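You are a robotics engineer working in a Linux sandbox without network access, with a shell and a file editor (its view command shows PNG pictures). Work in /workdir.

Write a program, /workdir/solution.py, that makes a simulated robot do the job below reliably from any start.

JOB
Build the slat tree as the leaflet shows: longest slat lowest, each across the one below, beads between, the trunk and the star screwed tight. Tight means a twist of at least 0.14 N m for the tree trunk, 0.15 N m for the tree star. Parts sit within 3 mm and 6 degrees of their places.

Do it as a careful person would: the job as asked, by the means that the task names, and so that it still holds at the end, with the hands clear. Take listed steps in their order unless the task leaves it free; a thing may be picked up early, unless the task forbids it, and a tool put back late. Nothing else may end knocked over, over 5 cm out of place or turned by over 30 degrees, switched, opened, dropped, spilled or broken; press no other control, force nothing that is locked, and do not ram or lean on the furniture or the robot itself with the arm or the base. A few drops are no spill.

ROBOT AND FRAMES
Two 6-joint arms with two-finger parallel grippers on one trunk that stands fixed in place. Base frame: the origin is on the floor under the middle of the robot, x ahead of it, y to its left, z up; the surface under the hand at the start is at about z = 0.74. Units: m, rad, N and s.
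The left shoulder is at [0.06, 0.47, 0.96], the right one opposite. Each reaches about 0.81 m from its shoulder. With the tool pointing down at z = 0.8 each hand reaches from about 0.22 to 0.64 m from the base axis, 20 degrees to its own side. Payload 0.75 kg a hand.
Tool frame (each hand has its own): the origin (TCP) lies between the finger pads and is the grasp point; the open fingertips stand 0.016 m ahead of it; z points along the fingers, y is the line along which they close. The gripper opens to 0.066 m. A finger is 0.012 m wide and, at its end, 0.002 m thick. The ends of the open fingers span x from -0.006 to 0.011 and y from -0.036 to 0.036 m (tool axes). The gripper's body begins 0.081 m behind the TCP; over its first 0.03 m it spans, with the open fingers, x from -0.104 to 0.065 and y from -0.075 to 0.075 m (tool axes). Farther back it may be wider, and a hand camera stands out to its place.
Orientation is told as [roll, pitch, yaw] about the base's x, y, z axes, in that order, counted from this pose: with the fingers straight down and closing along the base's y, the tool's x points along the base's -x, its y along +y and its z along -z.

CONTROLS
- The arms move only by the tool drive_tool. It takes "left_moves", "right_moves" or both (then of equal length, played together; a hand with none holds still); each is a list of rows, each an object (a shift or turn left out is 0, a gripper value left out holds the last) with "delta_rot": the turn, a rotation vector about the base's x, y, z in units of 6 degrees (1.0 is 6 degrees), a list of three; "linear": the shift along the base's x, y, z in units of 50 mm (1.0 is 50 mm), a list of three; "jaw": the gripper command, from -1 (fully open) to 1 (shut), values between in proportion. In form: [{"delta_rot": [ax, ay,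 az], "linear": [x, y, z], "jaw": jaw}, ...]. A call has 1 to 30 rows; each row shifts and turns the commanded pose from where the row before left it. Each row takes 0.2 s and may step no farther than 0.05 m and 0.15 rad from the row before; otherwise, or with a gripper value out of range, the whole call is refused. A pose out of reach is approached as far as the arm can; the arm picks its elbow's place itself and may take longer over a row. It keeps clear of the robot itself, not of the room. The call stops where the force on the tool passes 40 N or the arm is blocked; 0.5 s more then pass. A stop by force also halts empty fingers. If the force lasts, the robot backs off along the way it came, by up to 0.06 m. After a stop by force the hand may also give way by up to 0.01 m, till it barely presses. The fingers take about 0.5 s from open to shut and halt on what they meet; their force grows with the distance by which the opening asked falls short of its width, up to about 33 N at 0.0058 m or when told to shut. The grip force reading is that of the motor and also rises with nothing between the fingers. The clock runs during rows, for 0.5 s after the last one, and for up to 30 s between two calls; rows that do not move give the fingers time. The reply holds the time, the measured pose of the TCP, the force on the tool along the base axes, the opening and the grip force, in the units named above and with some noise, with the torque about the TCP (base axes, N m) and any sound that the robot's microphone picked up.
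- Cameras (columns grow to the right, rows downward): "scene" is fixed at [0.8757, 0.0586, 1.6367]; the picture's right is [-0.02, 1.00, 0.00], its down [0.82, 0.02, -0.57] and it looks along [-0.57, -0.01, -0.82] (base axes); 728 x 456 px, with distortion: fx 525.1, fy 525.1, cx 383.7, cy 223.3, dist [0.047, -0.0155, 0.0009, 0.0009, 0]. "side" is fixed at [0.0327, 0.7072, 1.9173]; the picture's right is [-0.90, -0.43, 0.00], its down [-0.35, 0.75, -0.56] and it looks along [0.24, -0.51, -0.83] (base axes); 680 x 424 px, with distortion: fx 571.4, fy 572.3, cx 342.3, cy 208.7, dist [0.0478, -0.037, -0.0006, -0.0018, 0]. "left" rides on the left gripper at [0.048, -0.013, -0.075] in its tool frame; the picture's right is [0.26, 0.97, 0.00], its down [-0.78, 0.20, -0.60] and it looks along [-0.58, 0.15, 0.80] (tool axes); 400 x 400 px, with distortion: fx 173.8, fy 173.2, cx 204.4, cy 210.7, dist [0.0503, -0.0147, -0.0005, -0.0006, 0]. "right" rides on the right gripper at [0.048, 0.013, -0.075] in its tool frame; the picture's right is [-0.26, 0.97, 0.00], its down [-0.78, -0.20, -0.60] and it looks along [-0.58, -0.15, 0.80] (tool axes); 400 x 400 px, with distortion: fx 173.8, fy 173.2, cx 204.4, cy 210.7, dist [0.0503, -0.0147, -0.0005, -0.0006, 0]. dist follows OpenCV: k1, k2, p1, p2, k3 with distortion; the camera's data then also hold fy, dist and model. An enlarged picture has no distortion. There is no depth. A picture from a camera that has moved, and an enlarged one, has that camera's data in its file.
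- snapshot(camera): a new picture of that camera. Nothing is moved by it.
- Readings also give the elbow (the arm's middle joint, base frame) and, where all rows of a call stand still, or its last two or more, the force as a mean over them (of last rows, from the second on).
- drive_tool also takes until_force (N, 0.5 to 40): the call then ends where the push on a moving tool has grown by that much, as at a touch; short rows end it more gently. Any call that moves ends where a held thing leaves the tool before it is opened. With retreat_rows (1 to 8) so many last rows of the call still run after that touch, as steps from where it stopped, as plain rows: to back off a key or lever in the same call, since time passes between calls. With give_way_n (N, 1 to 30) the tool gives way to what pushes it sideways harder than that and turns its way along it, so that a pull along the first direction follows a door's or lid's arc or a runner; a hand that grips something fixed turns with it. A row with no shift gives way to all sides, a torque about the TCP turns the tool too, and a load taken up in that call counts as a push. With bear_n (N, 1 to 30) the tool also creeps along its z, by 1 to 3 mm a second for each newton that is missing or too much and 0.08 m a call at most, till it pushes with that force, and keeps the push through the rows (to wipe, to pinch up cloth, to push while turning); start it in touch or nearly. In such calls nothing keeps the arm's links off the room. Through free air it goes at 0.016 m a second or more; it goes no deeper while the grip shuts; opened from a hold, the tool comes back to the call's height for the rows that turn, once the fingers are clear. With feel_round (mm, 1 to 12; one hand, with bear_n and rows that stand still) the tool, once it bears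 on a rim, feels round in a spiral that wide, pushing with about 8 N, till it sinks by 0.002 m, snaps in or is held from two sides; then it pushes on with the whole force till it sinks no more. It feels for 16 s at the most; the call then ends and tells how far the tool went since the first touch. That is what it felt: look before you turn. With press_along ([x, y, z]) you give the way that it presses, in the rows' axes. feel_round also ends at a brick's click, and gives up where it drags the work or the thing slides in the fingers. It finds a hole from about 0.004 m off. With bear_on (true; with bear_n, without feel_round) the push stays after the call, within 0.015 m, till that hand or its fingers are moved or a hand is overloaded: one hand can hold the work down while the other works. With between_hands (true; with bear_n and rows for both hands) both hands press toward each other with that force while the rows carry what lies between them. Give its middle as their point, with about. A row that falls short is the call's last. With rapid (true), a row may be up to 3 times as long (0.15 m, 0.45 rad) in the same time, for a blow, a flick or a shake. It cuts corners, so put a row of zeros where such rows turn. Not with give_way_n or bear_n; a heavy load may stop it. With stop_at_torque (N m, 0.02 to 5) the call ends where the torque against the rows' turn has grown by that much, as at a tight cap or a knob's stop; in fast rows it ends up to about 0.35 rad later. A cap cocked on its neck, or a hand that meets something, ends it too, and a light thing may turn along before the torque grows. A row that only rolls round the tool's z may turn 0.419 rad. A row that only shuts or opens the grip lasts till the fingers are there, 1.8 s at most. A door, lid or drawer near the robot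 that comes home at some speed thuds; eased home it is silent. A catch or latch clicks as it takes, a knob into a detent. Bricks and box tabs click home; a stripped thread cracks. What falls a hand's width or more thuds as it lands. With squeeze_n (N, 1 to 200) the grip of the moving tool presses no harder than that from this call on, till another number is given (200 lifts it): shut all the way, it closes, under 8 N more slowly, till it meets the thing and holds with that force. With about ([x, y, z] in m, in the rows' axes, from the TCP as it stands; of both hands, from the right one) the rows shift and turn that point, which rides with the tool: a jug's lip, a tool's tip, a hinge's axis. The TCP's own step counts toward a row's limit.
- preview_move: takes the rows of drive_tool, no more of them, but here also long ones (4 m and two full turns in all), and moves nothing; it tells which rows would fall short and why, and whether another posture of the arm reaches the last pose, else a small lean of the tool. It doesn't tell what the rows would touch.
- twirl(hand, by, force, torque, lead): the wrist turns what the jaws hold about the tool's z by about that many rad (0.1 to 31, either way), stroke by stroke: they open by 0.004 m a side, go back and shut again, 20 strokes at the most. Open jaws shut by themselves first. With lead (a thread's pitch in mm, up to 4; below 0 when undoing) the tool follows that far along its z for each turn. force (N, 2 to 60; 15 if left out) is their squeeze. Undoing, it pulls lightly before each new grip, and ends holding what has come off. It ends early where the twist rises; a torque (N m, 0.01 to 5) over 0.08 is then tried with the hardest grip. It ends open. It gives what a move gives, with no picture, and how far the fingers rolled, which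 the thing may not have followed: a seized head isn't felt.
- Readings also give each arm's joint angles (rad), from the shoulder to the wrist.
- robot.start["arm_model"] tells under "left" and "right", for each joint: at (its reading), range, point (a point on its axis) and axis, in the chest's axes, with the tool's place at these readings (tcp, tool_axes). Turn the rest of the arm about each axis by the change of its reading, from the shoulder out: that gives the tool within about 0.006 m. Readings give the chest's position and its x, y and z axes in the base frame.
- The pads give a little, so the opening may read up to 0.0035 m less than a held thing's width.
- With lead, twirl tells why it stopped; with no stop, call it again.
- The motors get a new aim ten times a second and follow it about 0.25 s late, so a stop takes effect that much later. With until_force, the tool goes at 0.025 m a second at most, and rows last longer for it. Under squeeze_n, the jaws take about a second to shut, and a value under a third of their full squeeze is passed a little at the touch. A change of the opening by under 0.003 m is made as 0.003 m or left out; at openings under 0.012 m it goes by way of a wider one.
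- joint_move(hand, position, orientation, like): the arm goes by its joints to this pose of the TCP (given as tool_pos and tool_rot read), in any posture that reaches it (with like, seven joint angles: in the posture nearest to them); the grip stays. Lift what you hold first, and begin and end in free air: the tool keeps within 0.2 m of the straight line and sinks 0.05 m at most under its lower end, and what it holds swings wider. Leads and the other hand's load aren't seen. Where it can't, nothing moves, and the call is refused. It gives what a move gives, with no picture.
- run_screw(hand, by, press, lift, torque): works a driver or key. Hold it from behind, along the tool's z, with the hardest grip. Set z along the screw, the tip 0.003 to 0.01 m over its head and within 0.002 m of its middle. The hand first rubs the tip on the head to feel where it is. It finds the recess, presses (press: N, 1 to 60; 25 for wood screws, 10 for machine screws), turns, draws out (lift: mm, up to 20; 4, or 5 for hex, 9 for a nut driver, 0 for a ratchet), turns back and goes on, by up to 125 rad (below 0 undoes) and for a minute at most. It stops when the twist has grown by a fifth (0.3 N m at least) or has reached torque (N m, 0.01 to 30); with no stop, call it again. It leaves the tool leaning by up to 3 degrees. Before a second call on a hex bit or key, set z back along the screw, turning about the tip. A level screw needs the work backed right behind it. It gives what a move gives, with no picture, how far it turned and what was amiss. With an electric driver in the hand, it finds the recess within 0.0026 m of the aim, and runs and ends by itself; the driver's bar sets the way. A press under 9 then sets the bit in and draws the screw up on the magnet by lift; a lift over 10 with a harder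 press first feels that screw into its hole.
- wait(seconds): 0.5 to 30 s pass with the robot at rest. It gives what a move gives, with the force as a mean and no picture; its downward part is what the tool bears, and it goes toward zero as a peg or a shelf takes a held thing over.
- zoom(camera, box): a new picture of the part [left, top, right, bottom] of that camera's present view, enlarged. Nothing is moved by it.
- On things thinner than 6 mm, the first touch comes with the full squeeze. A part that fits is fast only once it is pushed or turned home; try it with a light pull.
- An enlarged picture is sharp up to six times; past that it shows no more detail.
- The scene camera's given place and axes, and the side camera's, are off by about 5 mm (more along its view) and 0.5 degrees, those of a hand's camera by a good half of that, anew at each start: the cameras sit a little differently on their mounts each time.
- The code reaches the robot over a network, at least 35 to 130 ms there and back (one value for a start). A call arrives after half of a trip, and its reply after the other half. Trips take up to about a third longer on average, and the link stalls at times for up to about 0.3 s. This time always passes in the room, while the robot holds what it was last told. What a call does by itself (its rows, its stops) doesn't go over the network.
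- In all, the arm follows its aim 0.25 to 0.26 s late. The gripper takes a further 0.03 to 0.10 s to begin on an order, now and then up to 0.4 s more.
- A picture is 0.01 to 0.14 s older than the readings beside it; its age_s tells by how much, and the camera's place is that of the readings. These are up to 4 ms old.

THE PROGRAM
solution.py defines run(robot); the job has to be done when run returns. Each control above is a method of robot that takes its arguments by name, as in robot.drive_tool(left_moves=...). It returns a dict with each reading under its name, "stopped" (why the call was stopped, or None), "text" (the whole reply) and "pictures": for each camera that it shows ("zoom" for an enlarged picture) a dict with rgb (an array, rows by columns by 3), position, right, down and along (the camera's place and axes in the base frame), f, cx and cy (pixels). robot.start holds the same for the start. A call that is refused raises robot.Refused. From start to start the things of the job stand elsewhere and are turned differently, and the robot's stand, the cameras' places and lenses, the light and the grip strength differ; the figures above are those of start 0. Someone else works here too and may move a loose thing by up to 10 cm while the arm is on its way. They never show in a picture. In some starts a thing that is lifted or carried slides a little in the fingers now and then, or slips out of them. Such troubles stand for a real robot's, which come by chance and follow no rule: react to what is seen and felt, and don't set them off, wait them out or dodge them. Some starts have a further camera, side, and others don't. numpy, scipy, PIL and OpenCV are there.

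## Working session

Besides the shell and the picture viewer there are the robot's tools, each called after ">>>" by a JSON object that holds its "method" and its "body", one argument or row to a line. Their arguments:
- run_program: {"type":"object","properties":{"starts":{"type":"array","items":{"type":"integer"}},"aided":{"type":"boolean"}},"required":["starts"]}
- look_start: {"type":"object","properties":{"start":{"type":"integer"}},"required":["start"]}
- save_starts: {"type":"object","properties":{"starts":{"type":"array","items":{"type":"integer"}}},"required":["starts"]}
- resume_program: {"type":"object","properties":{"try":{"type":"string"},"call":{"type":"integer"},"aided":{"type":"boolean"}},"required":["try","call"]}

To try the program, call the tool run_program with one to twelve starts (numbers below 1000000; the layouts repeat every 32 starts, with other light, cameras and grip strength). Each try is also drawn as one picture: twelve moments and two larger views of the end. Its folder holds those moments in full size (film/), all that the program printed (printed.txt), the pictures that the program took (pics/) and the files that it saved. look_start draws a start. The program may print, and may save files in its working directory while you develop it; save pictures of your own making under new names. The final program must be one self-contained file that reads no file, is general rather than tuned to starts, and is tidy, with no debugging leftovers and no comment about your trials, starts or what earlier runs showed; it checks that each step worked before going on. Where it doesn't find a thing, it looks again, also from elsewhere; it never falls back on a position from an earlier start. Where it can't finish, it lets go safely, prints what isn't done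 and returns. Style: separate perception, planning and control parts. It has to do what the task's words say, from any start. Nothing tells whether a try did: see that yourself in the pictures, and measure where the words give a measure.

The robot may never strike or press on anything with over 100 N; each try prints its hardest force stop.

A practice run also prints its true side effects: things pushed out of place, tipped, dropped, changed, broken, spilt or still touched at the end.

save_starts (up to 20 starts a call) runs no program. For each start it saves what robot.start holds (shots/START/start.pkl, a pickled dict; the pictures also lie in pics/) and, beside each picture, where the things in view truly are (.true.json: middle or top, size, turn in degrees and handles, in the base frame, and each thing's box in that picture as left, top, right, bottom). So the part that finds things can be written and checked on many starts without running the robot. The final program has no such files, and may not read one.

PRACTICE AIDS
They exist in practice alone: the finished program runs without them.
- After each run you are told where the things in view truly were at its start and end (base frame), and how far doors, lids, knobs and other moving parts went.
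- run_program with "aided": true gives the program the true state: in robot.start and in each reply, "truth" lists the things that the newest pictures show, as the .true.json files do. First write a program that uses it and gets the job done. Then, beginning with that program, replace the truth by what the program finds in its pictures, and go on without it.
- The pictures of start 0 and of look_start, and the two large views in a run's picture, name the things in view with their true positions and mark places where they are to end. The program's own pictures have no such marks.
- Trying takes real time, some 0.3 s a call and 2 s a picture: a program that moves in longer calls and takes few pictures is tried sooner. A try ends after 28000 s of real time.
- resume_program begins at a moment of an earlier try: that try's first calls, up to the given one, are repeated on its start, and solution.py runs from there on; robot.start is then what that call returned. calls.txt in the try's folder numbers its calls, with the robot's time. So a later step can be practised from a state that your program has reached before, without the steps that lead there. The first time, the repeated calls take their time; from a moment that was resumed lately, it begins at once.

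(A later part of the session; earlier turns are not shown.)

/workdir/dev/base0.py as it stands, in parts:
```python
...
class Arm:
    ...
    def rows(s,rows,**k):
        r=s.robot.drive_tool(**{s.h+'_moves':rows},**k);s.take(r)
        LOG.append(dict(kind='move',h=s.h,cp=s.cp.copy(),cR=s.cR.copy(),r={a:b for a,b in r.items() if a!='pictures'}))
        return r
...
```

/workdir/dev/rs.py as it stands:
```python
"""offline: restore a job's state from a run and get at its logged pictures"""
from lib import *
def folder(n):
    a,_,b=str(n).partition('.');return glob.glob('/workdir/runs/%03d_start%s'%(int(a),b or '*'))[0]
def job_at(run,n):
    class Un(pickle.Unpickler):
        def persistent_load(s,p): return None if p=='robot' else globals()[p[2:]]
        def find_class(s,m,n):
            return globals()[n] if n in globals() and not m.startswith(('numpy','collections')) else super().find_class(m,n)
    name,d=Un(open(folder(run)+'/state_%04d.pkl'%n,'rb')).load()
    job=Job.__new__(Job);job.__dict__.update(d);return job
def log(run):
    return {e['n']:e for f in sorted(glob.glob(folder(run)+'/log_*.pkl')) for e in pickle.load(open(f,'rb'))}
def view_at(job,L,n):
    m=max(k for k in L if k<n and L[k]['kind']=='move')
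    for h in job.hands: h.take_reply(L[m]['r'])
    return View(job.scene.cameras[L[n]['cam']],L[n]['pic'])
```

>>> {"method": "run_program", "body": {
  "starts": [205,206,207,208,209,210,211,212,213,214,215,229],
  "aided": true
}}

```text
start 205: the program ran to its end; ended at 1394 s after 893 calls; force stops 0; side effects: none; picture: runs/042_start205/film.png
truly, at the start (base frame, m): cast stone base middle [0.474, 0.051, 0.758], turned -71.0 degrees; tree slat middle [0.42, 0.272, 0.745], turned -83.0 degrees; barrel bead middle [0.283, -0.042, 0.747], turned -137.0 degrees; tree slat middle [0.603, 0.198, 0.745], turned -92.0 degrees; barrel bead middle [0.484, -0.083, 0.747], turned -163.0 degrees; tree slat middle [0.288, 0.151, 0.745], turned -76.0 degrees; barrel bead middle [0.432, -0.078, 0.747], turned -142.0 degrees; tree slat middle [0.536, 0.266, 0.745], turned -71.0 degrees; barrel bead middle [0.395, -0.168, 0.747], turned -150.0 degrees; tree slat middle [0.356, 0.204, 0.745], turned -99.0 degrees; barrel bead middle [0.324, -0.27, 0.747], turned 170.0 degrees; tree slat middle [0.473, 0.25, 0.745], turned -94.0 degrees; tree trunk middle [0.553, -0.073, 0.838], turned 177.0 degrees; tree star middle [0.549, -0.153, 0.781], turned -93.0 degrees; trunk holder middle [0.551, -0.113, 0.748], turned -93.0 degrees; ring quarter middle [0.326, -0.385, 0.749], turned -92.0 degrees
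truly, at the end (base frame, m): cast stone base middle [0.361, -0.056, 0.758], turned -87.0 degrees; tree slat middle [0.361, -0.056, 0.805], turned 155.0 degrees; barrel bead middle [0.361, -0.056, 0.895], turned -131.0 degrees; tree slat middle [0.361, -0.055, 0.831], turned -113.0 degrees; barrel bead middle [0.361, -0.055, 0.844], turned -154.0 degrees; tree slat middle [0.361, -0.055, 0.857], turned 156.0 degrees; barrel bead middle [0.36, -0.056, 0.921], turned -156.0 degrees; tree slat middle [0.361, -0.055, 0.882], turned -114.0 degrees; barrel bead middle [0.361, -0.055, 0.818], turned 170.0 degrees; tree slat middle [0.361, -0.056, 0.908], turned 154.0 degrees; barrel bead middle [0.36, -0.055, 0.869], turned -160.0 degrees; tree slat middle [0.361, -0.056, 0.934], turned 66.0 degrees; tree trunk middle [0.361, -0.056, 0.858], turned -168.0 degrees; tree star middle [0.361, -0.056, 0.973], turned -11.0 degrees; ring quarter middle [0.326, -0.385, 0.749], turned -92.0 degrees; ring quarter middle [0.431, -0.385, 0.749], turned -88.0 degrees
The tree is built.
calls 893 sim 1391 real 2113 cpu 102

start 206: the program ran to its end; ended at 1338 s after 910 calls; force stops 0; side effects: none; picture: runs/042_start206/film.png
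truly, at the start (base frame, m): cast stone base middle [0.429, -0.038, 0.758], turned 9.0 degrees; tree slat middle [0.373, 0.153, 0.745], turned -89.0 degrees; barrel bead middle [0.277, -0.132, 0.747], turned 165.0 degrees; tree slat middle [0.537, 0.184, 0.745], turned -97.0 degrees; barrel bead middle [0.385, -0.242, 0.747], turned -161.0 degrees; tree slat middle [0.237, 0.094, 0.745], turned -99.0 degrees; barrel bead middle [0.318, -0.289, 0.747], turned -178.0 degrees; tree slat middle [0.47, 0.154, 0.745], turned -89.0 degrees; barrel bead middle [0.382, -0.198, 0.747], turned 170.0 degrees; tree slat middle [0.315, 0.093, 0.745], turned -103.0 degrees; barrel bead middle [0.333, -0.377, 0.747], turned -158.0 degrees; tree slat middle [0.424, 0.102, 0.745], turned -92.0 degrees; tree trunk middle [0.455, -0.242, 0.838], turned 176.0 degrees; tree star middle [0.45, -0.322, 0.781], turned -94.0 degrees; trunk holder middle [0.453, -0.282, 0.748], turned -94.0 degrees; ring quarter middle [0.381, -0.485, 0.749], turned -88.0 degrees
truly, at the end (base frame, m): cast stone base middle [0.33, -0.037, 0.758], turned 8.0 degrees; tree slat middle [0.33, -0.036, 0.805], turned 147.0 degrees; barrel bead middle [0.33, -0.037, 0.818], turned -175.0 degrees; tree slat middle [0.33, -0.037, 0.831], turned -122.0 degrees; barrel bead middle [0.33, -0.036, 0.869], turned -112.0 degrees; tree slat middle [0.33, -0.037, 0.856], turned -33.0 degrees; barrel bead middle [0.33, -0.036, 0.895], turned -172.0 degrees; tree slat middle [0.33, -0.036, 0.882], turned -124.0 degrees; barrel bead middle [0.33, -0.037, 0.844], turned -172.0 degrees; tree slat middle [0.33, -0.036, 0.908], turned -35.0 degrees; barrel bead middle [0.33, -0.036, 0.921], turned -120.0 degrees; tree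 slat middle [0.33, -0.036, 0.934], turned -132.0 degrees; tree trunk middle [0.33, -0.037, 0.858], turned -44.0 degrees; tree star middle [0.33, -0.037, 0.973], turned -15.0 degrees; trunk holder middle [0.451, -0.282, 0.748], turned -94.0 degrees; ring quarter middle [0.276, -0.485, 0.749], turned -92.0 degrees
To thread bead 3: the bead is not where it was
To check the tree: a slat is not square to the others
To check the tree: a slat is not square to the others
To check the tree: a slat is not square to the others
To check the tree: a slat is not square to the others
To check the tree: a slat is not square to the others
To check the tree: a slat is not square to the others
To check the tree: a slat is not square to the others
Not done: check the tree
calls 910 sim 1267 real 2217 cpu 179

start 207: the program ran to its end; ended at 1517 s after 919 calls; force stops 0; side effects: none; picture: runs/042_start207/film.png
truly, at the start (base frame, m): cast stone base middle [0.59, 0.116, 0.758], turned 90.0 degrees; tree slat middle [0.465, 0.294, 0.745], turned -86.0 degrees; barrel bead middle [0.355, -0.02, 0.747], turned 145.0 degrees; tree slat middle [0.651, 0.287, 0.745], turned -104.0 degrees; barrel bead middle [0.602, -0.003, 0.747], turned -173.0 degrees; tree slat middle [0.346, 0.342, 0.745], turned -104.0 degrees; barrel bead middle [0.438, -0.055, 0.747], turned -172.0 degrees; tree slat middle [0.579, 0.316, 0.745], turned -105.0 degrees; barrel bead middle [0.366, -0.141, 0.747], turned 157.0 degrees; tree slat middle [0.408, 0.19, 0.745], turned -99.0 degrees; barrel bead middle [0.449, -0.207, 0.747], turned -137.0 degrees; tree slat middle [0.517, 0.279, 0.745], turned -90.0 degrees; tree trunk middle [0.54, -0.126, 0.838], turned 176.0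 degrees; tree star middle [0.535, -0.206, 0.781], turned -94.0 degrees; trunk holder middle [0.537, -0.166, 0.748], turned -94.0 degrees; ring quarter middle [0.376, -0.335, 0.749], turned -92.0 degrees
truly, at the end (base frame, m): cast stone base middle [0.352, -0.045, 0.758], turned 56.0 degrees; tree slat middle [0.352, -0.044, 0.805], turned 137.0 degrees; barrel bead middle [0.352, -0.044, 0.921], turned 7.0 degrees; tree slat middle [0.352, -0.045, 0.831], turned -134.0 degrees; barrel bead middle [0.352, -0.044, 0.869], turned 161.0 degrees; tree slat middle [0.352, -0.045, 0.857], turned 136.0 degrees; barrel bead middle [0.352, -0.044, 0.895], turned -157.0 degrees; tree slat middle [0.352, -0.044, 0.882], turned -134.0 degrees; barrel bead middle [0.352, -0.044, 0.818], turned 150.0 degrees; tree slat middle [0.352, -0.044, 0.908], turned 133.0 degrees; barrel bead middle [0.352, -0.045, 0.844], turned -120.0 degrees; tree slat middle [0.352, -0.045, 0.934], turned 44.0 degrees; tree trunk middle [0.352, -0.045, 0.858], turned -165.0 degrees; tree star middle [0.352, -0.045, 0.973], turned -27.0 degrees; ring quarter middle [0.376, -0.335, 0.749], turned -92.0 degrees; ring quarter middle [0.481, -0.335, 0.749], turned -88.0 degrees
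The tree is built.
calls 919 sim 1512 real 2367 cpu 109

start 208: the program ran to its end; ended at 1536 s after 938 calls; force stops 0; side effects: none; picture: runs/042_start208/film.png
truly, at the start (base frame, m): cast stone base middle [0.477, 0.081, 0.758], turned 84.0 degrees; tree slat middle [0.421, 0.245, 0.745], turned -94.0 degrees; barrel bead middle [0.372, -0.046, 0.747], turned -90.0 degrees; tree slat middle [0.576, 0.252, 0.745], turned -86.0 degrees; barrel bead middle [0.414, -0.048, 0.747], turned -37.0 degrees; tree slat middle [0.303, 0.253, 0.745], turned 91.0 degrees; barrel bead middle [0.321, -0.131, 0.747], turned 171.0 degrees; tree slat middle [0.52, 0.297, 0.745], turned -85.0 degrees; barrel bead middle [0.362, -0.142, 0.747], turned 167.0 degrees; tree slat middle [0.364, 0.262, 0.745], turned -77.0 degrees; barrel bead middle [0.429, -0.28, 0.747], turned 160.0 degrees; tree slat middle [0.495, 0.188, 0.745], turned -79.0 degrees; tree trunk middle [0.528, -0.069, 0.838], turned 157.0 degrees; tree star middle [0.497, -0.143, 0.781], turned -113.0 degrees; trunk holder middle [0.513, -0.106, 0.748], turned -113.0 degrees; leaflet middle [0.774, 0.052, 0.873], turned -87.0 degrees
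truly, at the end (base frame, m): cast stone base middle [0.317, -0.034, 0.758], turned 61.0 degrees; tree slat middle [0.316, -0.034, 0.805], turned 141.0 degrees; barrel bead middle [0.317, -0.033, 0.921], turned -93.0 degrees; tree slat middle [0.316, -0.034, 0.831], turned -130.0 degrees; barrel bead middle [0.317, -0.033, 0.895], turned 32.0 degrees; tree slat middle [0.316, -0.033, 0.857], turned -41.0 degrees; barrel bead middle [0.316, -0.034, 0.818], turned -129.0 degrees; tree slat middle [0.316, -0.034, 0.882], turned 48.0 degrees; barrel bead middle [0.316, -0.034, 0.844], turned 133.0 degrees; tree slat middle [0.317, -0.033, 0.908], turned 137.0 degrees; barrel bead middle [0.316, -0.034, 0.869], turned -175.0 degrees; tree slat middle [0.317, -0.034, 0.934], turned -131.0 degrees; tree trunk middle [0.317, -0.034, 0.858], turned 168.0 degrees; tree star middle [0.317, -0.034, 0.973], turned -30.0 degrees; ring quarter middle [0.326, -0.385, 0.749], turned -92.0 degrees; ring quarter middle [0.431, -0.385, 0.749], turned -88.0 degrees
The tree is built.
calls 938 sim 1533 real 2387 cpu 116

start 209: the program ran to its end; ended at 1403 s after 862 calls; force stops 0; side effects: none; picture: runs/042_start209/film.png
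truly, at the start (base frame, m): cast stone base middle [0.456, -0.017, 0.758], turned 115.0 degrees; tree slat middle [0.364, 0.211, 0.745], turned -87.0 degrees; barrel bead middle [0.249, -0.023, 0.747], turned 170.0 degrees; tree slat middle [0.551, 0.158, 0.745], turned -82.0 degrees; barrel bead middle [0.251, -0.112, 0.747], turned -175.0 degrees; tree slat middle [0.247, 0.161, 0.745], turned -105.0 degrees; barrel bead middle [0.291, -0.164, 0.747], turned 160.0 degrees; tree slat middle [0.472, 0.194, 0.745], turned -87.0 degrees; barrel bead middle [0.29, -0.243, 0.747], turned 162.0 degrees; tree slat middle [0.312, 0.174, 0.745], turned -84.0 degrees; barrel bead middle [0.343, -0.184, 0.747], turned -166.0 degrees; tree slat middle [0.421, 0.205, 0.745], turned -88.0 degrees; tree trunk middle [0.449, -0.193, 0.838], turned -168.0 degrees; tree star middle [0.465, -0.272, 0.781], turned -78.0 degrees; trunk holder middle [0.457, -0.232, 0.748], turned -78.0 degrees; ring quarter middle [0.381, -0.435, 0.749], turned -88.0 degrees
truly, at the end (base frame, m): cast stone base middle [0.335, -0.039, 0.758], turned 130.0 degrees; tree slat middle [0.335, -0.039, 0.805], turned 143.0 degrees; barrel bead middle [0.335, -0.039, 0.921], turned -132.0 degrees; tree slat middle [0.334, -0.04, 0.831], turned -129.0 degrees; barrel bead middle [0.335, -0.04, 0.895], turned -156.0 degrees; tree slat middle [0.335, -0.039, 0.856], turned -39.0 degrees; barrel bead middle [0.334, -0.04, 0.818], turned 171.0 degrees; tree slat middle [0.335, -0.039, 0.882], turned 52.0 degrees; barrel bead middle [0.335, -0.039, 0.869], turned 159.0 degrees; tree slat middle [0.335, -0.039, 0.908], turned 140.0 degrees; barrel bead middle [0.335, -0.039, 0.844], turned 177.0 degrees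; tree slat middle [0.335, -0.039, 0.934], turned 51.0 degrees; tree trunk middle [0.335, -0.039, 0.858], turned -2.0 degrees; tree star middle [0.335, -0.039, 0.973], turned -33.0 degrees; ring quarter middle [0.276, -0.435, 0.749], turned -92.0 degrees; ring quarter middle [0.381, -0.435, 0.749], turned -88.0 degrees
The tree is built.
calls 862 sim 1401 real 2223 cpu 99

start 210: the program ran to its end; ended at 1541 s after 936 calls; force stops 0; side effects: none; picture: runs/042_start210/film.png
truly, at the start (base frame, m): cast stone base middle [0.388, 0.093, 0.758], turned -126.0 degrees; tree slat middle [0.361, 0.311, 0.745], turned -93.0 degrees; barrel bead middle [0.249, 0.027, 0.747], turned -145.0 degrees; tree slat middle [0.548, 0.197, 0.745], turned -108.0 degrees; barrel bead middle [0.353, -0.104, 0.747], turned -160.0 degrees; tree slat middle [0.24, 0.316, 0.745], turned -89.0 degrees; barrel bead middle [0.235, -0.09, 0.747], turned -58.0 degrees; tree slat middle [0.483, 0.317, 0.745], turned -91.0 degrees; barrel bead middle [0.474, -0.199, 0.747], turned 139.0 degrees; tree slat middle [0.286, 0.325, 0.745], turned -89.0 degrees; barrel bead middle [0.217, -0.157, 0.747], turned -149.0 degrees; tree slat middle [0.43, 0.285, 0.745], turned -112.0 degrees; tree trunk middle [0.497, -0.034, 0.838], turned -160.0 degrees; tree star middle [0.525, -0.109, 0.781], turned -70.0 degrees; trunk holder middle [0.511, -0.071, 0.748], turned -70.0 degrees; leaflet middle [0.703, 0.012, 0.873], turned -92.0 degrees
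truly, at the end (base frame, m): cast stone base middle [0.32, -0.055, 0.758], turned -150.0 degrees; tree slat middle [0.319, -0.054, 0.805], turned 144.0 degrees; barrel bead middle [0.319, -0.055, 0.895], turned 175.0 degrees; tree slat middle [0.319, -0.055, 0.831], turned -125.0 degrees; barrel bead middle [0.319, -0.054, 0.921], turned 169.0 degrees; tree slat middle [0.319, -0.055, 0.857], turned 143.0 degrees; barrel bead middle [0.319, -0.055, 0.869], turned -33.0 degrees; tree slat middle [0.319, -0.055, 0.882], turned 51.0 degrees; barrel bead middle [0.319, -0.055, 0.844], turned 166.0 degrees; tree slat middle [0.319, -0.055, 0.908], turned 141.0 degrees; barrel bead middle [0.319, -0.055, 0.818], turned 162.0 degrees; tree slat middle [0.319, -0.054, 0.934], turned 52.0 degrees; tree trunk middle [0.32, -0.055, 0.858], turned -142.0 degrees; tree star middle [0.32, -0.055, 0.973], turned 161.0 degrees; ring quarter middle [0.381, -0.335, 0.749], turned -88.0 degrees; ring quarter middle [0.276, -0.335, 0.749], turned -92.0 degrees
To set the base within reach: the bead is not where it was
The tree is built.
calls 936 sim 1539 real 2275 cpu 139

start 211: the program ran to its end; ended at 1539 s after 954 calls; force stops 0; side effects: none; picture: runs/042_start211/film.png
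truly, at the start (base frame, m): cast stone base middle [0.357, -0.018, 0.758], turned -49.0 degrees; tree slat middle [0.366, 0.179, 0.745], turned -94.0 degrees; barrel bead middle [0.221, -0.077, 0.747], turned -161.0 degrees; tree slat middle [0.549, 0.13, 0.745], turned -88.0 degrees; barrel bead middle [0.288, -0.121, 0.747], turned 62.0 degrees; tree slat middle [0.255, 0.235, 0.745], turned -97.0 degrees; barrel bead middle [0.322, -0.233, 0.747], turned 144.0 degrees; tree slat middle [0.48, 0.17, 0.745], turned -93.0 degrees; barrel bead middle [0.433, -0.152, 0.747], turned -178.0 degrees; tree slat middle [0.314, 0.193, 0.745], turned -97.0 degrees; barrel bead middle [0.392, -0.242, 0.747], turned -155.0 degrees; tree slat middle [0.43, 0.188, 0.745], turned -89.0 degrees; tree trunk middle [0.54, -0.215, 0.838], turned 161.0 degrees; tree star middle [0.514, -0.291, 0.781], turned -109.0 degrees; trunk holder middle [0.527, -0.253, 0.748], turned -109.0 degrees; ring quarter middle [0.381, -0.435, 0.749], turned -88.0 degrees
truly, at the end (base frame, m): cast stone base middle [0.331, -0.034, 0.758], turned -62.0 degrees; tree slat middle [0.33, -0.034, 0.805], turned 143.0 degrees; barrel bead middle [0.331, -0.034, 0.895], turned -104.0 degrees; tree slat middle [0.331, -0.034, 0.831], turned -127.0 degrees; barrel bead middle [0.331, -0.034, 0.921], turned 148.0 degrees; tree slat middle [0.331, -0.034, 0.857], turned -38.0 degrees; barrel bead middle [0.331, -0.034, 0.844], turned 130.0 degrees; tree slat middle [0.331, -0.034, 0.882], turned 54.0 degrees; barrel bead middle [0.331, -0.034, 0.818], turned -150.0 degrees; tree slat middle [0.331, -0.034, 0.908], turned 143.0 degrees; barrel bead middle [0.331, -0.034, 0.869], turned -105.0 degrees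; tree slat middle [0.331, -0.034, 0.934], turned 54.0 degrees; tree trunk middle [0.331, -0.034, 0.858], turned -172.0 degrees; tree star middle [0.331, -0.034, 0.973], turned -25.0 degrees; ring quarter middle [0.276, -0.435, 0.749], turned -92.0 degrees; ring quarter middle [0.381, -0.435, 0.749], turned -88.0 degrees
To thread bead 2: the bead is not where it was
The tree is built.
calls 954 sim 1536 real 2361 cpu 126

start 212: the program ran to its end; ended at 1335 s after 860 calls; force stops 0; side effects: none; picture: runs/042_start212/film.png
truly, at the start (base frame, m): cast stone base middle [0.478, -0.031, 0.758], turned 12.0 degrees; tree slat middle [0.411, 0.173, 0.745], turned -93.0 degrees; barrel bead middle [0.28, -0.087, 0.747], turned 143.0 degrees; tree slat middle [0.58, 0.184, 0.745], turned -92.0 degrees; barrel bead middle [0.426, -0.169, 0.747], turned -179.0 degrees; tree slat middle [0.288, 0.132, 0.745], turned -70.0 degrees; barrel bead middle [0.382, -0.095, 0.747], turned -142.0 degrees; tree slat middle [0.507, 0.226, 0.745], turned -87.0 degrees; barrel bead middle [0.298, -0.161, 0.747], turned -164.0 degrees; tree slat middle [0.359, 0.129, 0.745], turned -85.0 degrees; barrel bead middle [0.316, -0.311, 0.747], turned -89.0 degrees; tree slat middle [0.46, 0.215, 0.745], turned 84.0 degrees; tree trunk middle [0.499, -0.169, 0.838], turned -154.0 degrees; tree star middle [0.535, -0.241, 0.781], turned -64.0 degrees; trunk holder middle [0.517, -0.205, 0.748], turned -64.0 degrees; ring quarter middle [0.326, -0.435, 0.749], turned -92.0 degrees
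truly, at the end (base frame, m): cast stone base middle [0.32, -0.022, 0.758], turned 22.0 degrees; tree slat middle [0.321, -0.022, 0.805], turned -44.0 degrees; barrel bead middle [0.32, -0.023, 0.921], turned 57.0 degrees; tree slat middle [0.32, -0.022, 0.831], turned -133.0 degrees; barrel bead middle [0.32, -0.022, 0.844], turned 174.0 degrees; tree slat middle [0.32, -0.022, 0.857], turned -44.0 degrees; barrel bead middle [0.32, -0.022, 0.895], turned -45.0 degrees; tree slat middle [0.32, -0.022, 0.882], turned 46.0 degrees; barrel bead middle [0.32, -0.022, 0.818], turned -142.0 degrees; tree slat middle [0.32, -0.022, 0.908], turned -45.0 degrees; barrel bead middle [0.32, -0.022, 0.869], turned 24.0 degrees; tree slat middle [0.32, -0.022, 0.934], turned -134.0 degrees; tree trunk middle [0.32, -0.022, 0.858], turned -127.0 degrees; tree star middle [0.32, -0.022, 0.973], turned -31.0 degrees; ring quarter middle [0.326, -0.435, 0.749], turned -92.0 degrees; ring quarter middle [0.431, -0.435, 0.749], turned -88.0 degrees
The tree is built.
calls 860 sim 1332 real 2181 cpu 108

start 213: the program ran to its end; ended at 1361 s after 850 calls; force stops 0; side effects: none; picture: runs/042_start213/film.png
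truly, at the start (base frame, m): cast stone base middle [0.417, -0.035, 0.758], turned 29.0 degrees; tree slat middle [0.358, 0.198, 0.745], turned -89.0 degrees; barrel bead middle [0.325, -0.047, 0.747], turned 171.0 degrees; tree slat middle [0.533, 0.141, 0.745], turned -90.0 degrees; barrel bead middle [0.406, -0.135, 0.747], turned -167.0 degrees; tree slat middle [0.256, 0.249, 0.745], turned -99.0 degrees; barrel bead middle [0.342, -0.171, 0.747], turned 155.0 degrees; tree slat middle [0.475, 0.234, 0.745], turned -81.0 degrees; barrel bead middle [0.284, -0.191, 0.747], turned -162.0 degrees; tree slat middle [0.298, 0.086, 0.745], turned -106.0 degrees; barrel bead middle [0.348, -0.271, 0.747], turned -176.0 degrees; tree slat middle [0.442, 0.083, 0.745], turned -90.0 degrees; tree trunk middle [0.442, -0.221, 0.838], turned -150.0 degrees; tree star middle [0.482, -0.291, 0.781], turned -60.0 degrees; trunk holder middle [0.462, -0.256, 0.748], turned -60.0 degrees; ring quarter middle [0.381, -0.435, 0.749], turned -88.0 degrees
truly, at the end (base frame, m): cast stone base middle [0.333, -0.05, 0.758], turned 33.0 degrees; tree slat middle [0.332, -0.05, 0.805], turned 133.0 degrees; barrel bead middle [0.334, -0.051, 0.895], turned 119.0 degrees; tree slat middle [0.332, -0.051, 0.831], turned -137.0 degrees; barrel bead middle [0.333, -0.051, 0.921], turned -158.0 degrees; tree slat middle [0.333, -0.051, 0.857], turned -48.0 degrees; barrel bead middle [0.332, -0.05, 0.818], turned 102.0 degrees; tree slat middle [0.333, -0.051, 0.882], turned 43.0 degrees; barrel bead middle [0.333, -0.05, 0.844], turned -149.0 degrees; tree slat middle [0.333, -0.051, 0.908], turned -47.0 degrees; barrel bead middle [0.333, -0.05, 0.869], turned -158.0 degrees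; tree slat middle [0.333, -0.051, 0.934], turned -136.0 degrees; tree trunk middle [0.333, -0.05, 0.858], turned 1.0 degrees; tree star middle [0.333, -0.05, 0.973], turned 140.0 degrees; ring quarter middle [0.381, -0.435, 0.749], turned -88.0 degrees; ring quarter middle [0.276, -0.435, 0.749], turned -92.0 degrees
The tree is built.
calls 850 sim 1357 real 2137 cpu 105

start 214: the program ran to its end; ended at 1711 s after 1054 calls; force stops 0; side effects: none; picture: runs/042_start214/film.png
truly, at the start (base frame, m): cast stone base middle [0.377, 0.056, 0.758], turned 128.0 degrees; tree slat middle [0.37, 0.234, 0.745], turned -88.0 degrees; barrel bead middle [0.231, -0.025, 0.747], turned -123.0 degrees; tree slat middle [0.544, 0.235, 0.745], turned -95.0 degrees; barrel bead middle [0.284, -0.109, 0.747], turned 143.0 degrees; tree slat middle [0.236, 0.131, 0.745], turned -77.0 degrees; barrel bead middle [0.39, -0.152, 0.747], turned 169.0 degrees; tree slat middle [0.485, 0.207, 0.745], turned -77.0 degrees; barrel bead middle [0.364, -0.094, 0.747], turned 147.0 degrees; tree slat middle [0.313, 0.255, 0.745], turned -98.0 degrees; barrel bead middle [0.302, -0.218, 0.747], turned 105.0 degrees; tree slat middle [0.428, 0.291, 0.745], turned -84.0 degrees; tree trunk middle [0.517, -0.121, 0.838], turned 152.0 degrees; tree star middle [0.479, -0.191, 0.781], turned -118.0 degrees; trunk holder middle [0.498, -0.156, 0.748], turned -118.0 degrees; leaflet middle [0.698, -0.046, 0.873], turned -96.0 degrees
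truly, at the end (base frame, m): cast stone base middle [0.318, -0.039, 0.758], turned 99.0 degrees; tree slat middle [0.318, -0.039, 0.805], turned 135.0 degrees; barrel bead middle [0.318, -0.039, 0.869], turned -70.0 degrees; tree slat middle [0.318, -0.039, 0.831], turned -137.0 degrees; barrel bead middle [0.318, -0.039, 0.895], turned 151.0 degrees; tree slat middle [0.318, -0.039, 0.857], turned 133.0 degrees; barrel bead middle [0.317, -0.039, 0.818], turned -126.0 degrees; tree slat middle [0.317, -0.039, 0.882], turned 43.0 degrees; barrel bead middle [0.318, -0.039, 0.921], turned 143.0 degrees; tree slat middle [0.318, -0.039, 0.908], turned 134.0 degrees; barrel bead middle [0.318, -0.039, 0.844], turned 132.0 degrees; tree slat middle [0.318, -0.039, 0.934], turned 44.0 degrees; tree trunk middle [0.318, -0.039, 0.858], turned 157.0 degrees; tree star middle [0.318, -0.039, 0.973], turned -15.0 degrees; ring quarter middle [0.381, -0.385, 0.749], turned -88.0 degrees; ring quarter middle [0.276, -0.385, 0.749], turned -92.0 degrees
To thread bead 1: the bead is not where it was
The tree is built.
calls 1054 sim 1708 real 2642 cpu 139

start 215: the program ran to its end; ended at 1368 s after 872 calls; force stops 0; side effects: none; picture: runs/042_start215/film.png
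truly, at the start (base frame, m): cast stone base middle [0.487, 0.0, 0.758], turned 148.0 degrees; tree slat middle [0.364, 0.255, 0.745], turned -90.0 degrees; barrel bead middle [0.241, 0.027, 0.747], turned 175.0 degrees; tree slat middle [0.523, 0.251, 0.745], turned -88.0 degrees; barrel bead middle [0.285, -0.05, 0.747], turned -179.0 degrees; tree slat middle [0.224, 0.231, 0.745], turned -97.0 degrees; barrel bead middle [0.28, -0.148, 0.747], turned -160.0 degrees; tree slat middle [0.48, 0.25, 0.745], turned -91.0 degrees; barrel bead middle [0.48, -0.105, 0.747], turned 148.0 degrees; tree slat middle [0.311, 0.298, 0.745], turned -98.0 degrees; barrel bead middle [0.363, -0.164, 0.747], turned 170.0 degrees; tree slat middle [0.425, 0.164, 0.745], turned -65.0 degrees; tree trunk middle [0.561, -0.131, 0.838], turned 177.0 degrees; tree star middle [0.557, -0.211, 0.781], turned -93.0 degrees; trunk holder middle [0.559, -0.171, 0.748], turned -93.0 degrees; ring quarter middle [0.276, -0.385, 0.749], turned -92.0 degrees
truly, at the end (base frame, m): cast stone base middle [0.368, -0.062, 0.758], turned 125.0 degrees; tree slat middle [0.368, -0.062, 0.805], turned 155.0 degrees; barrel bead middle [0.368, -0.062, 0.895], turned -113.0 degrees; tree slat middle [0.368, -0.063, 0.831], turned -113.0 degrees; barrel bead middle [0.368, -0.062, 0.921], turned 152.0 degrees; tree slat middle [0.368, -0.062, 0.856], turned -24.0 degrees; barrel bead middle [0.368, -0.062, 0.869], turned -134.0 degrees; tree slat middle [0.368, -0.062, 0.882], turned 64.0 degrees; barrel bead middle [0.368, -0.062, 0.844], turned 152.0 degrees; tree slat middle [0.368, -0.062, 0.908], turned 152.0 degrees; barrel bead middle [0.368, -0.062, 0.818], turned 168.0 degrees; tree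 slat middle [0.368, -0.062, 0.934], turned -117.0 degrees; tree trunk middle [0.368, -0.062, 0.858], turned -167.0 degrees; tree star middle [0.368, -0.062, 0.973], turned -16.0 degrees; ring quarter middle [0.381, -0.385, 0.749], turned -88.0 degrees; ring quarter middle [0.276, -0.385, 0.749], turned -92.0 degrees
To thread bead 2: the bead is not where it was
The tree is built.
calls 872 sim 1365 real 2133 cpu 107

start 229: the program ran to its end; ended at 1638 s after 1060 calls; force stops 0; side effects: none; picture: runs/042_start229/film.png
truly, at the start (base frame, m): cast stone base middle [0.391, 0.109, 0.758], turned 140.0 degrees; tree slat middle [0.369, 0.332, 0.745], turned -94.0 degrees; barrel bead middle [0.271, 0.012, 0.747], turned 168.0 degrees; tree slat middle [0.526, 0.356, 0.745], turned -86.0 degrees; barrel bead middle [0.395, -0.025, 0.747], turned -154.0 degrees; tree slat middle [0.253, 0.225, 0.745], turned -85.0 degrees; barrel bead middle [0.3, -0.066, 0.747], turned 156.0 degrees; tree slat middle [0.47, 0.363, 0.745], turned -86.0 degrees; barrel bead middle [0.334, -0.005, 0.747], turned -21.0 degrees; tree slat middle [0.311, 0.305, 0.745], turned -97.0 degrees; barrel bead middle [0.242, -0.097, 0.747], turned -148.0 degrees; tree slat middle [0.434, 0.233, 0.745], turned -115.0 degrees; tree trunk middle [0.493, -0.059, 0.838], turned 168.0 degrees; tree star middle [0.476, -0.138, 0.781], turned -102.0 degrees; trunk holder middle [0.484, -0.098, 0.748], turned -102.0 degrees; ring quarter middle [0.381, -0.285, 0.749], turned -88.0 degrees
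truly, at the end (base frame, m): cast stone base middle [0.34, -0.061, 0.758], turned 146.0 degrees; tree slat middle [0.34, -0.061, 0.805], turned 155.0 degrees; barrel bead middle [0.34, -0.061, 0.921], turned 164.0 degrees; tree slat middle [0.34, -0.061, 0.831], turned 67.0 degrees; barrel bead middle [0.34, -0.061, 0.818], turned 160.0 degrees; tree slat middle [0.34, -0.061, 0.857], turned 156.0 degrees; barrel bead middle [0.339, -0.061, 0.844], turned -141.0 degrees; tree slat middle [0.34, -0.061, 0.882], turned 65.0 degrees; barrel bead middle [0.339, -0.061, 0.895], turned -54.0 degrees; tree slat middle [0.339, -0.061, 0.908], turned 153.0 degrees; barrel bead middle [0.339, -0.061, 0.869], turned -51.0 degrees; tree slat middle [0.34, -0.061, 0.934], turned 63.0 degrees; tree trunk middle [0.34, -0.061, 0.858], turned -136.0 degrees; tree star middle [0.34, -0.061, 0.973], turned -23.0 degrees; ring quarter middle [0.276, -0.285, 0.749], turned -92.0 degrees; ring quarter middle [0.381, -0.285, 0.749], turned -88.0 degrees
To put the trunk on the base: the base is not where it was
The tree is built.
calls 1060 sim 1634 real 2488 cpu 143
```

```bash
cd /workdir/dev; cat > st.py <<'E'
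from rs import *
import sys
for r in sys.argv[1:]:
 for d in sorted(glob.glob('../runs/%03d_start%s'%(int(r.split('.')[0]),(r+'.*').split('.')[1]))):
  r='%d.%s'%(int(d[8:11]),d.split('start')[1])
  L=log(r);last=None;rows=[]
  for n in sorted(L):
    e=L[n]
    if e['kind']=='pic' and e.get('truth'):
        T=e['truth'];g=lambda nm:[(round(t['centre'][2]*1000),int(t['yaw'])) for t in T if t['name'].endswith(nm)]
        sl=[x for x in sorted(g('slat')) if x[0]>790]
        if len(sl)<6 or sl[-1][0]>940 or not g('base') or not g('trunk') or not g('star'): continue
        s='base %d trunk %d star %s slat0 %d rel %s'%(g('base')[0][1],g('trunk')[0][1],g('star')[0] if g('star')[0][0]>900 else '',sl[0][1],[(x[1]-sl[0][1]+45)%90-45 for x in sl[1:]])
        if s!=last: rows.append('%d %s %s'%(n,e['tag'],s))
        last=s
  print(r);print('\n'.join(rows[-int(os.environ.get('N',30)):]))
E
sed -i '2s/.*/import sys,os/' st.py; python st.py 42.206; cd ..; n=$(grep -n " set_star" runs/042_start206/trace.txt | head -1 | cut -d: -f1); tail -n +$((n-6)) runs/042_start206/trace.txt | grep -v "^ *[0-9]* *[0-9]* *\. \|again" | cut -c1-150 | head -150
```

```text
42.206
699 add_layer base 14 trunk -37 star  slat0 153 rel [1, 0, 0, 0, 2]
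718 thread base 14 trunk -37 star (1019, 15) slat0 153 rel [1, 0, 0, 0, 2]
722 thread base 14 trunk -37 star (999, 15) slat0 153 rel [1, 0, 0, 0, 2]
727 thread base 14 trunk -37 star (993, 15) slat0 153 rel [1, 0, 0, 0, 2]
732 thread base 14 trunk -37 star (980, 15) slat0 153 rel [1, 0, 0, 0, 2]
739 hold_down base 14 trunk -37 star (977, 15) slat0 154 rel [0, -1, -1, -1, 1]
752 regrip base 11 trunk -41 star (977, 97) slat0 150 rel [1, -1, -1, -1, 1]
761 regrip base 11 trunk -41 star (976, -77) slat0 150 rel [1, 0, 0, -1, 2]
770 regrip base 11 trunk -40 star (976, 103) slat0 150 rel [1, 0, 0, -1, 0]
778 regrip base 11 trunk -40 star (975, -77) slat0 151 rel [1, -1, -1, -2, -5]
786 regrip base 12 trunk -39 star (975, 103) slat0 151 rel [1, 0, 0, -2, -5]
795 regrip base 12 trunk -39 star (974, -77) slat0 152 rel [0, -1, -1, -2, -8]
803 regrip base 13 trunk -39 star (974, 102) slat0 152 rel [1, -1, -1, -2, -8]
821 locate_tree base 8 trunk -44 star (973, -15) slat0 147 rel [1, 0, -1, -2, -9]
 700  1041  check_slats
 703  1041   measure_slats 0.7/0.7 -0.5/-1.1 -0.4/0.0 -0.8/-0.4 0.5/1.3
 703  1041  set_star
 704  1048   pick G(right star lean0 off0 c0.00)
 713  1061    holds (True, 0.011)
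 716  1063    = ('gap 11.0', 'in hand', '[-0.5 -0.5  0.4]', '[0.1 0.6 0.5]')
 716  1063   thread right trunk 0.0025
 719  1070      REFIT trunk 0.9mm 0.1deg
 728  1080    line_up (True, '[ 0.3  0.5 -2.8]')
 729  1081    press right [ 0.3  0.5 -2.7] lag [-0.   0.1 -2.2] z 953.2
 730  1083    press right [-0.1 -0.  -3.4] lag [-0.2  0.3 -2. ] z 949.6
 731  1084    press right [-0.2  0.2 -3.1] lag [-0.1  0.8 -1.6] z 946.2
 733  1084    enter (True, '[ 0.2 -0.5 -4.5]')
 734  1086    press right [-0. -0. -3.] lag [ 0.3  0.7 -2.2] z 943.9
 735  1088    press right [-0. -0. -3.] lag [ 0.7  0.6 -5.1] z 943.8
 736  1089    press right [-0. -0. -3.] lag [ 0.8  0.6 -8.1] z 943.8
 736  1089   hold_down left base -1.29 0.977
 744  1104    press left [ -1.    3.5 -12. ] lag [ -2.3   6.3 -11.5] z 780.3
 745  1107    press left [ -1.    3.5 -12. ] lag [ -6.1  11.6 -23.1] z 779.9
 749  1118   roll 4.87 False 0.02 q6 2.49
 750  1119   stroke (False, -0.05, 'q6 2.50', 'z 179.0')
 750  1119  screw_star
 750  1119   regrip G(right star lean0 off0 c0.00) base 3.14
 753  1124    roll -3.14 False 0.01 q6 -0.64
 756  1127    holds (True, 0.011)
 757  1129   press right [ -0.   0. -10.] lag [-0.1 -0.2 -9.8] z 990.3
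 758  1136   roll 3.04 False 0.03 q6 2.39
 759  1137   stroke (False, 0.0, 'q6 2.40', 'z 178.6')
 759  1137   regrip G(right star lean0 off0 c0.00) base 3.14
 762  1142    roll -3.14 False -0.04 q6 -0.74
 765  1145    holds (True, 0.011)
 766  1147   press right [ -0.   0. -10.] lag [ 0.1 -0.9 -9.7] z 989.4
 767  1153   roll 3.14 False 0.03 q6 2.39
 768  1155   stroke (False, 0.04, 'q6 2.40', 'z 178.6')
 768  1155   regrip G(right star lean0 off0 c0.00) base 3.14
 771  1159    roll -3.14 False -0.03 q6 -0.74
 773  1160    holds (True, 0.0113)
 774  1162   press right [ -0.   0. -10.] lag [-1.1 -1.1 -9.9] z 987.9
 775  1169   roll 3.14 False 0.04 q6 2.39
 776  1170   stroke (False, 0.01, 'q6 2.40', 'z 178.0')
 776  1170   regrip G(right star lean0 off0 c0.00) base 3.14
 779  1174    roll -3.14 False 0.01 q6 -0.75
 781  1176    holds (True, 0.011)
 782  1178   press right [ -0.   0. -10.] lag [ -0.9  -1.4 -10. ] z 987.3
 783  1185   roll 3.15 False 0.06 q6 2.39
 784  1186   stroke (False, 0.02, 'q6 2.40', 'z 177.6')
 784  1186   regrip G(right star lean0 off0 c0.00) base 3.14
 787  1191    roll -3.14 False -0.07 q6 -0.74
 790  1194    holds (True, 0.0113)
 791  1196   press right [ -0.   0. -10.] lag [ 0.2  0.4 -9.9] z 985.8
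 792  1203   roll 3.15 False 0.03 q6 2.39
 793  1204   stroke (False, 0.02, 'q6 2.40', 'z 177.1')
 793  1204   regrip G(right star lean0 off0 c0.00) base 3.14
 796  1210    roll -3.14 False -0.02 q6 -0.74
 798  1212    holds (True, 0.011)
 799  1214   press right [ -0.   0. -10.] lag [-0.5 -0.9 -9.8] z 987.1
 800  1221   roll 3.14 False 0.1 q6 2.40
 801  1222   stroke (False, 0.0, 'q6 2.40', 'z 176.8')
 801  1222   regrip G(right star lean0 off0 c0.00) base 3.14
 804  1228    roll -3.14 False -0.04 q6 -0.73
 806  1229    holds (True, 0.0113)
 807  1231   press right [ -0.   0. -10.] lag [ -0.9  -1.7 -10.3] z 987.2
 808  1237   !! stopped in row 21 (right hand): the torque grew by the amount asked; the commanded pose is now the measured one []
 808  1237   roll 3.14 True -0.19 q6 1.30
 809  1239   press left [ -1.1   3.4 -12. ] lag [ -1.4   4.2 -12. ] z 780.1
 810  1241   press left [ -1.1   3.4 -12. ] lag [ -6.    8.9 -23.3] z 779.4
 811  1243   press right [  0.   0. -10.] lag [-0.4 -0.5 -9.8] z 985.9
 812  1244   roll 0.04 False 0.25 q6 1.30
 813  1245   stroke (True, 0.09, 'q6 1.30', 'z 176.5')
 813  1245  check_tree
 820  1267   locate_tree
 822  1267   check_slats
 826  1267    measure_slats 0.7/0.7 -0.4/-1.1 -0.8/-0.4 -1.9/-1.1 -7.8/-5.9
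 826  1267   SETBACK a slat is not square to the others
 826  1267  recover 1
 826  1267    locate_tree
 828  1267    inspect_top
 834  1267    = holder(3,4) base(3,4) slat65(3,4) slat115(3,3) slat90(3,4) slat165(3,4) slat190(3,3) bead(3,4) bead(3,4) bead(3,4) bead(3,4) star(3,3)
 834  1267  check_tree
 834  1267   locate_tree
 836  1267   check_slats
 840  1267    measure_slats 0.6/0.6 -0.5/-1.1 -0.8/-0.4 -2.0/-1.2 -7.8/-5.8
 840  1267   SETBACK a slat is not square to the others
 840  1267  recover 2
 840  1267    locate_tree
 842  1267    inspect_top
 848  1267    = holder(3,4) base(3,4) slat65(3,4) slat115(3,3) slat90(3,4) slat165(3,4) slat190(3,3) bead(3,4) bead(3,4) bead(3,4) bead(3,4) star(3,3)
 848  1267  check_tree
 848  1267   locate_tree
 850  1267   check_slats
 854  1267    measure_slats 0.6/0.6 -0.4/-1.0 -1.0/-0.6 -2.0/-1.0 -8.1/-6.1
 854  1267   SETBACK a slat is not square to the others
 854  1267  recover 3
 854  1267    locate_tree
 856  1267    inspect_top
 862  1267    = holder(3,4) base(3,4) slat65(3,4) slat115(3,3) slat90(3,4) slat165(3,4) slat190(3,3) bead(3,4) bead(3,4) bead(3,4) bead(3,4) star(3,3)
 862  1267  check_tree
 862  1267   locate_tree
 864  1267   check_slats
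 868  1267    measure_slats 0.6/0.6 -0.5/-1.0 -1.0/-0.6 -2.0/-1.0 -8.1/-6.1
 868  1267   SETBACK a slat is not square to the others
 868  1267  recover 4
 868  1267    locate_tree
 870  1267    inspect_top
 876  1267    = holder(3,4) base(3,4) slat65(3,4) slat115(3,3) slat90(3,4) slat165(3,4) slat190(3,3) bead(3,4) bead(3,4) bead(3,4) bead(3,4) star(3,3)
 876  1267  check_tree
 876  1267   locate_tree
 878  1267   check_slats
 882  1267    measure_slats 0.5/0.5 -0.5/-1.0 -1.1/-0.7 -2.1/-1.0 -8.6/-6.5
 882  1267   SETBACK a slat is not square to the others
 882  1267  recover 5
 882  1267    locate_tree
 884  1267    inspect_top
 890  1267    = holder(3,4) base(3,4) slat65(3,4) slat115(3,3) slat90(3,4) slat165(3,4) slat190(3,3) bead(3,4) bead(3,4) bead(3,4) bead(3,4) star(3,3)
 890  1267  check_tree
 890  1267   locate_tree
 892  1267   check_slats
 896  1267    measure_slats 0.4/0.4 -0.5/-0.9 -1.1/-0.6 -2.1/-1.0 -8.7/-6.6
 896  1267   SETBACK a slat is not square to the others
 896  1267  recover 6
 896  1267    locate_tree
 898  1267    inspect_top
 904  1267    = holder(3,4) base(3,4) slat65(3,4) slat115(3,3) slat90(3,4) slat165(3,4) slat190(3,3) bead(3,4) bead(3,4) bead(3,4) bead(3,4) star(3,3)
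 904  1267  check_tree
 904  1267   locate_tree
 906  1267   check_slats
 910  1267    measure_slats 0.4/0.4 -0.6/-1.0 -1.3/-0.7 -2.2/-0.9 -9.0/-6.8
 910  1267   SETBACK a slat is not square to the others
 910  1267  clear_hands
```

```bash
cd /workdir/dev; python wr.py 42; N=2 python st.py 42
```

```text
42.205 
    r shut 0.05 F31 | 0.18 0.29 0.30 0.32 0.36 0.33 | open 0.01 dyaw -0.3 [t12 b0] 
    r shut -0.11 F31 | 0.41 0.25 0.19 0.29 0.28 0.38 | open 0.12 dyaw -2.1 [t5 b0] STAR 0
42.206 
    r shut -0.13 F33 | 0.31 0.33 0.37 0.22 0.02 0.18 | open 0.10 dyaw -0.6 [t24 b1] 
    r shut -0.05 F33 | 0.34 0.19 0.27 0.09 0.23 0.43 | open 0.07 dyaw -0.8 [t-1 b8] STAR 1
42.207 
    r shut -0.08 F29 | 0.30 0.20 0.36 0.32 0.36 0.26 | open 0.02 dyaw 0.0 [t19 b-1] 
    r shut 0.07 F29 | 0.28 0.21 0.46 | open -0.04 dyaw 0.6 STAR 6
42.208 
    r shut -0.21 F32 | 0.35 0.40 0.36 0.22 0.10 0.32 | open 0.00 dyaw 1.0 [t18 b-1] 
    r shut -0.08 F32 | 0.25 0.44 | open 0.03 dyaw -0.6 STAR 0
42.209 
    r shut -0.23 F33 | 0.22 0.31 0.23 0.35 0.34 0.42 | open -0.02 dyaw -0.2 [t14 b3] 
    r shut -0.19 F33 | 0.38 0.42 0.38 0.35 0.19 0.28 | open 0.02 dyaw 0.1 [t8 b1] STAR 0
42.210 
    r shut 0.17 F33 | 0.33 0.37 0.18 0.33 0.28 0.32 | open 0.04 dyaw 0.0 [t16 b1] 
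    r shut -0.07 F33 | 0.43 | open -0.13 dyaw 0.1 [t2 b0] STAR 0
42.211 
    r shut -0.15 F32 | 0.17 0.25 0.30 0.37 0.28 0.36 | open 0.14 dyaw -1.4 [t12 b1] 
    r shut -0.09 F33 | 0.36 0.25 0.15 0.34 0.33 0.37 | open 0.03 dyaw 0.1 [t3 b1] STAR 2
42.212 
    r shut 0.19 F26 | 0.44 | open 0.17 dyaw 0.3 [t11 b0] 
    r shut 0.07 F26 | 0.44 | open -0.02 dyaw 0.0 [t5 b-2] STAR 3
42.213 
    r shut -0.23 F32 | 0.22 0.27 0.30 0.35 0.40 0.36 | open 0.01 dyaw -2.4 [t17 b1] 
    r shut -0.16 F33 | 0.46 | open -0.08 dyaw -0.2 STAR 1
42.214 
    r shut -0.19 F20 | 0.30 0.31 0.34 0.23 0.37 0.25 | open 0.13 dyaw -0.7 [t20 b1] 
    r shut 0.10 F20 | 0.17 0.26 0.32 0.27 0.37 0.23 | open 0.17 dyaw -0.6 [t2 b-1] STAR 0
42.215 
    r shut -0.04 F28 | 0.22 0.30 0.34 0.29 0.36 0.37 | open 0.17 dyaw -1.2 [t25 b0] 
    r shut -0.15 F28 | 0.24 0.26 0.37 0.38 0.38 0.34 | open -0.02 dyaw 0.4 [t6 b1] STAR 0
42.229 
    r shut -0.01 F20 | 0.24 0.28 0.31 0.28 0.34 0.37 | open -0.08 dyaw -0.3 [t18 b0] 
    r shut -0.13 F20 | 0.45 | open 0.03 dyaw 0.7 STAR 2
42.205
871 regrip base -87 trunk -168 star (974, 95) slat0 155 rel [1, 0, 1, 0, 2]
888 locate_tree base -87 trunk -168 star (973, -11) slat0 155 rel [2, 1, 1, -1, 1]
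42.206
803 regrip base 13 trunk -39 star (974, 102) slat0 152 rel [1, -1, -1, -2, -8]
821 locate_tree base 8 trunk -44 star (973, -15) slat0 147 rel [1, 0, -1, -2, -9]
42.207
896 regrip base 57 trunk -159 star (974, 99) slat0 142 rel [0, -1, 0, -2, 0]
914 locate_tree base 56 trunk -165 star (973, -27) slat0 137 rel [-1, -1, -1, -4, -3]
42.208
915 regrip base 61 trunk 168 star (974, 103) slat0 141 rel [-1, -1, -2, -2, 0]
933 locate_tree base 61 trunk 168 star (973, -30) slat0 141 rel [-1, -2, -3, -4, -2]
42.209
840 regrip base 131 trunk -1 star (974, 97) slat0 143 rel [-1, -1, 0, -1, 1]
858 locate_tree base 130 trunk -2 star (973, -33) slat0 143 rel [-2, -2, -1, -3, -2]
42.210
913 regrip base -150 trunk -142 star (974, -81) slat0 144 rel [1, 0, -2, -2, 0]
932 locate_tree base -150 trunk -142 star (973, 161) slat0 144 rel [1, -1, -3, -3, -2]
42.211
931 regrip base -56 trunk -163 star (974, 101) slat0 152 rel [-1, -1, 1, 0, 3]
949 locate_tree base -62 trunk -172 star (973, -25) slat0 143 rel [0, -1, 1, 0, 1]
42.212
836 regrip base 23 trunk -122 star (974, 104) slat0 -39 rel [1, 0, 0, 0, 2]
856 locate_tree base 22 trunk -127 star (973, -31) slat0 -44 rel [1, 0, 0, -1, 0]
42.213
828 regrip base 35 trunk 4 star (974, -81) slat0 136 rel [-1, -1, 0, 0, 2]
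846 locate_tree base 33 trunk 1 star (973, 140) slat0 133 rel [0, -1, 0, 0, 1]
42.214
1030 regrip base 101 trunk 160 star (974, 101) slat0 138 rel [-2, -2, -2, -1, 0]
1050 locate_tree base 99 trunk 157 star (973, -15) slat0 135 rel [-2, -2, -2, -1, -1]
42.215
849 regrip base 125 trunk -167 star (974, 97) slat0 156 rel [2, 0, -1, -3, -1]
868 locate_tree base 125 trunk -167 star (973, -16) slat0 155 rel [2, 1, -1, -3, -2]
42.229
1035 regrip base 148 trunk -132 star (974, 98) slat0 158 rel [2, 1, 1, -1, 1]
1055 locate_tree base 146 trunk -136 star (973, -23) slat0 155 rel [2, 1, 0, -2, -2]
```

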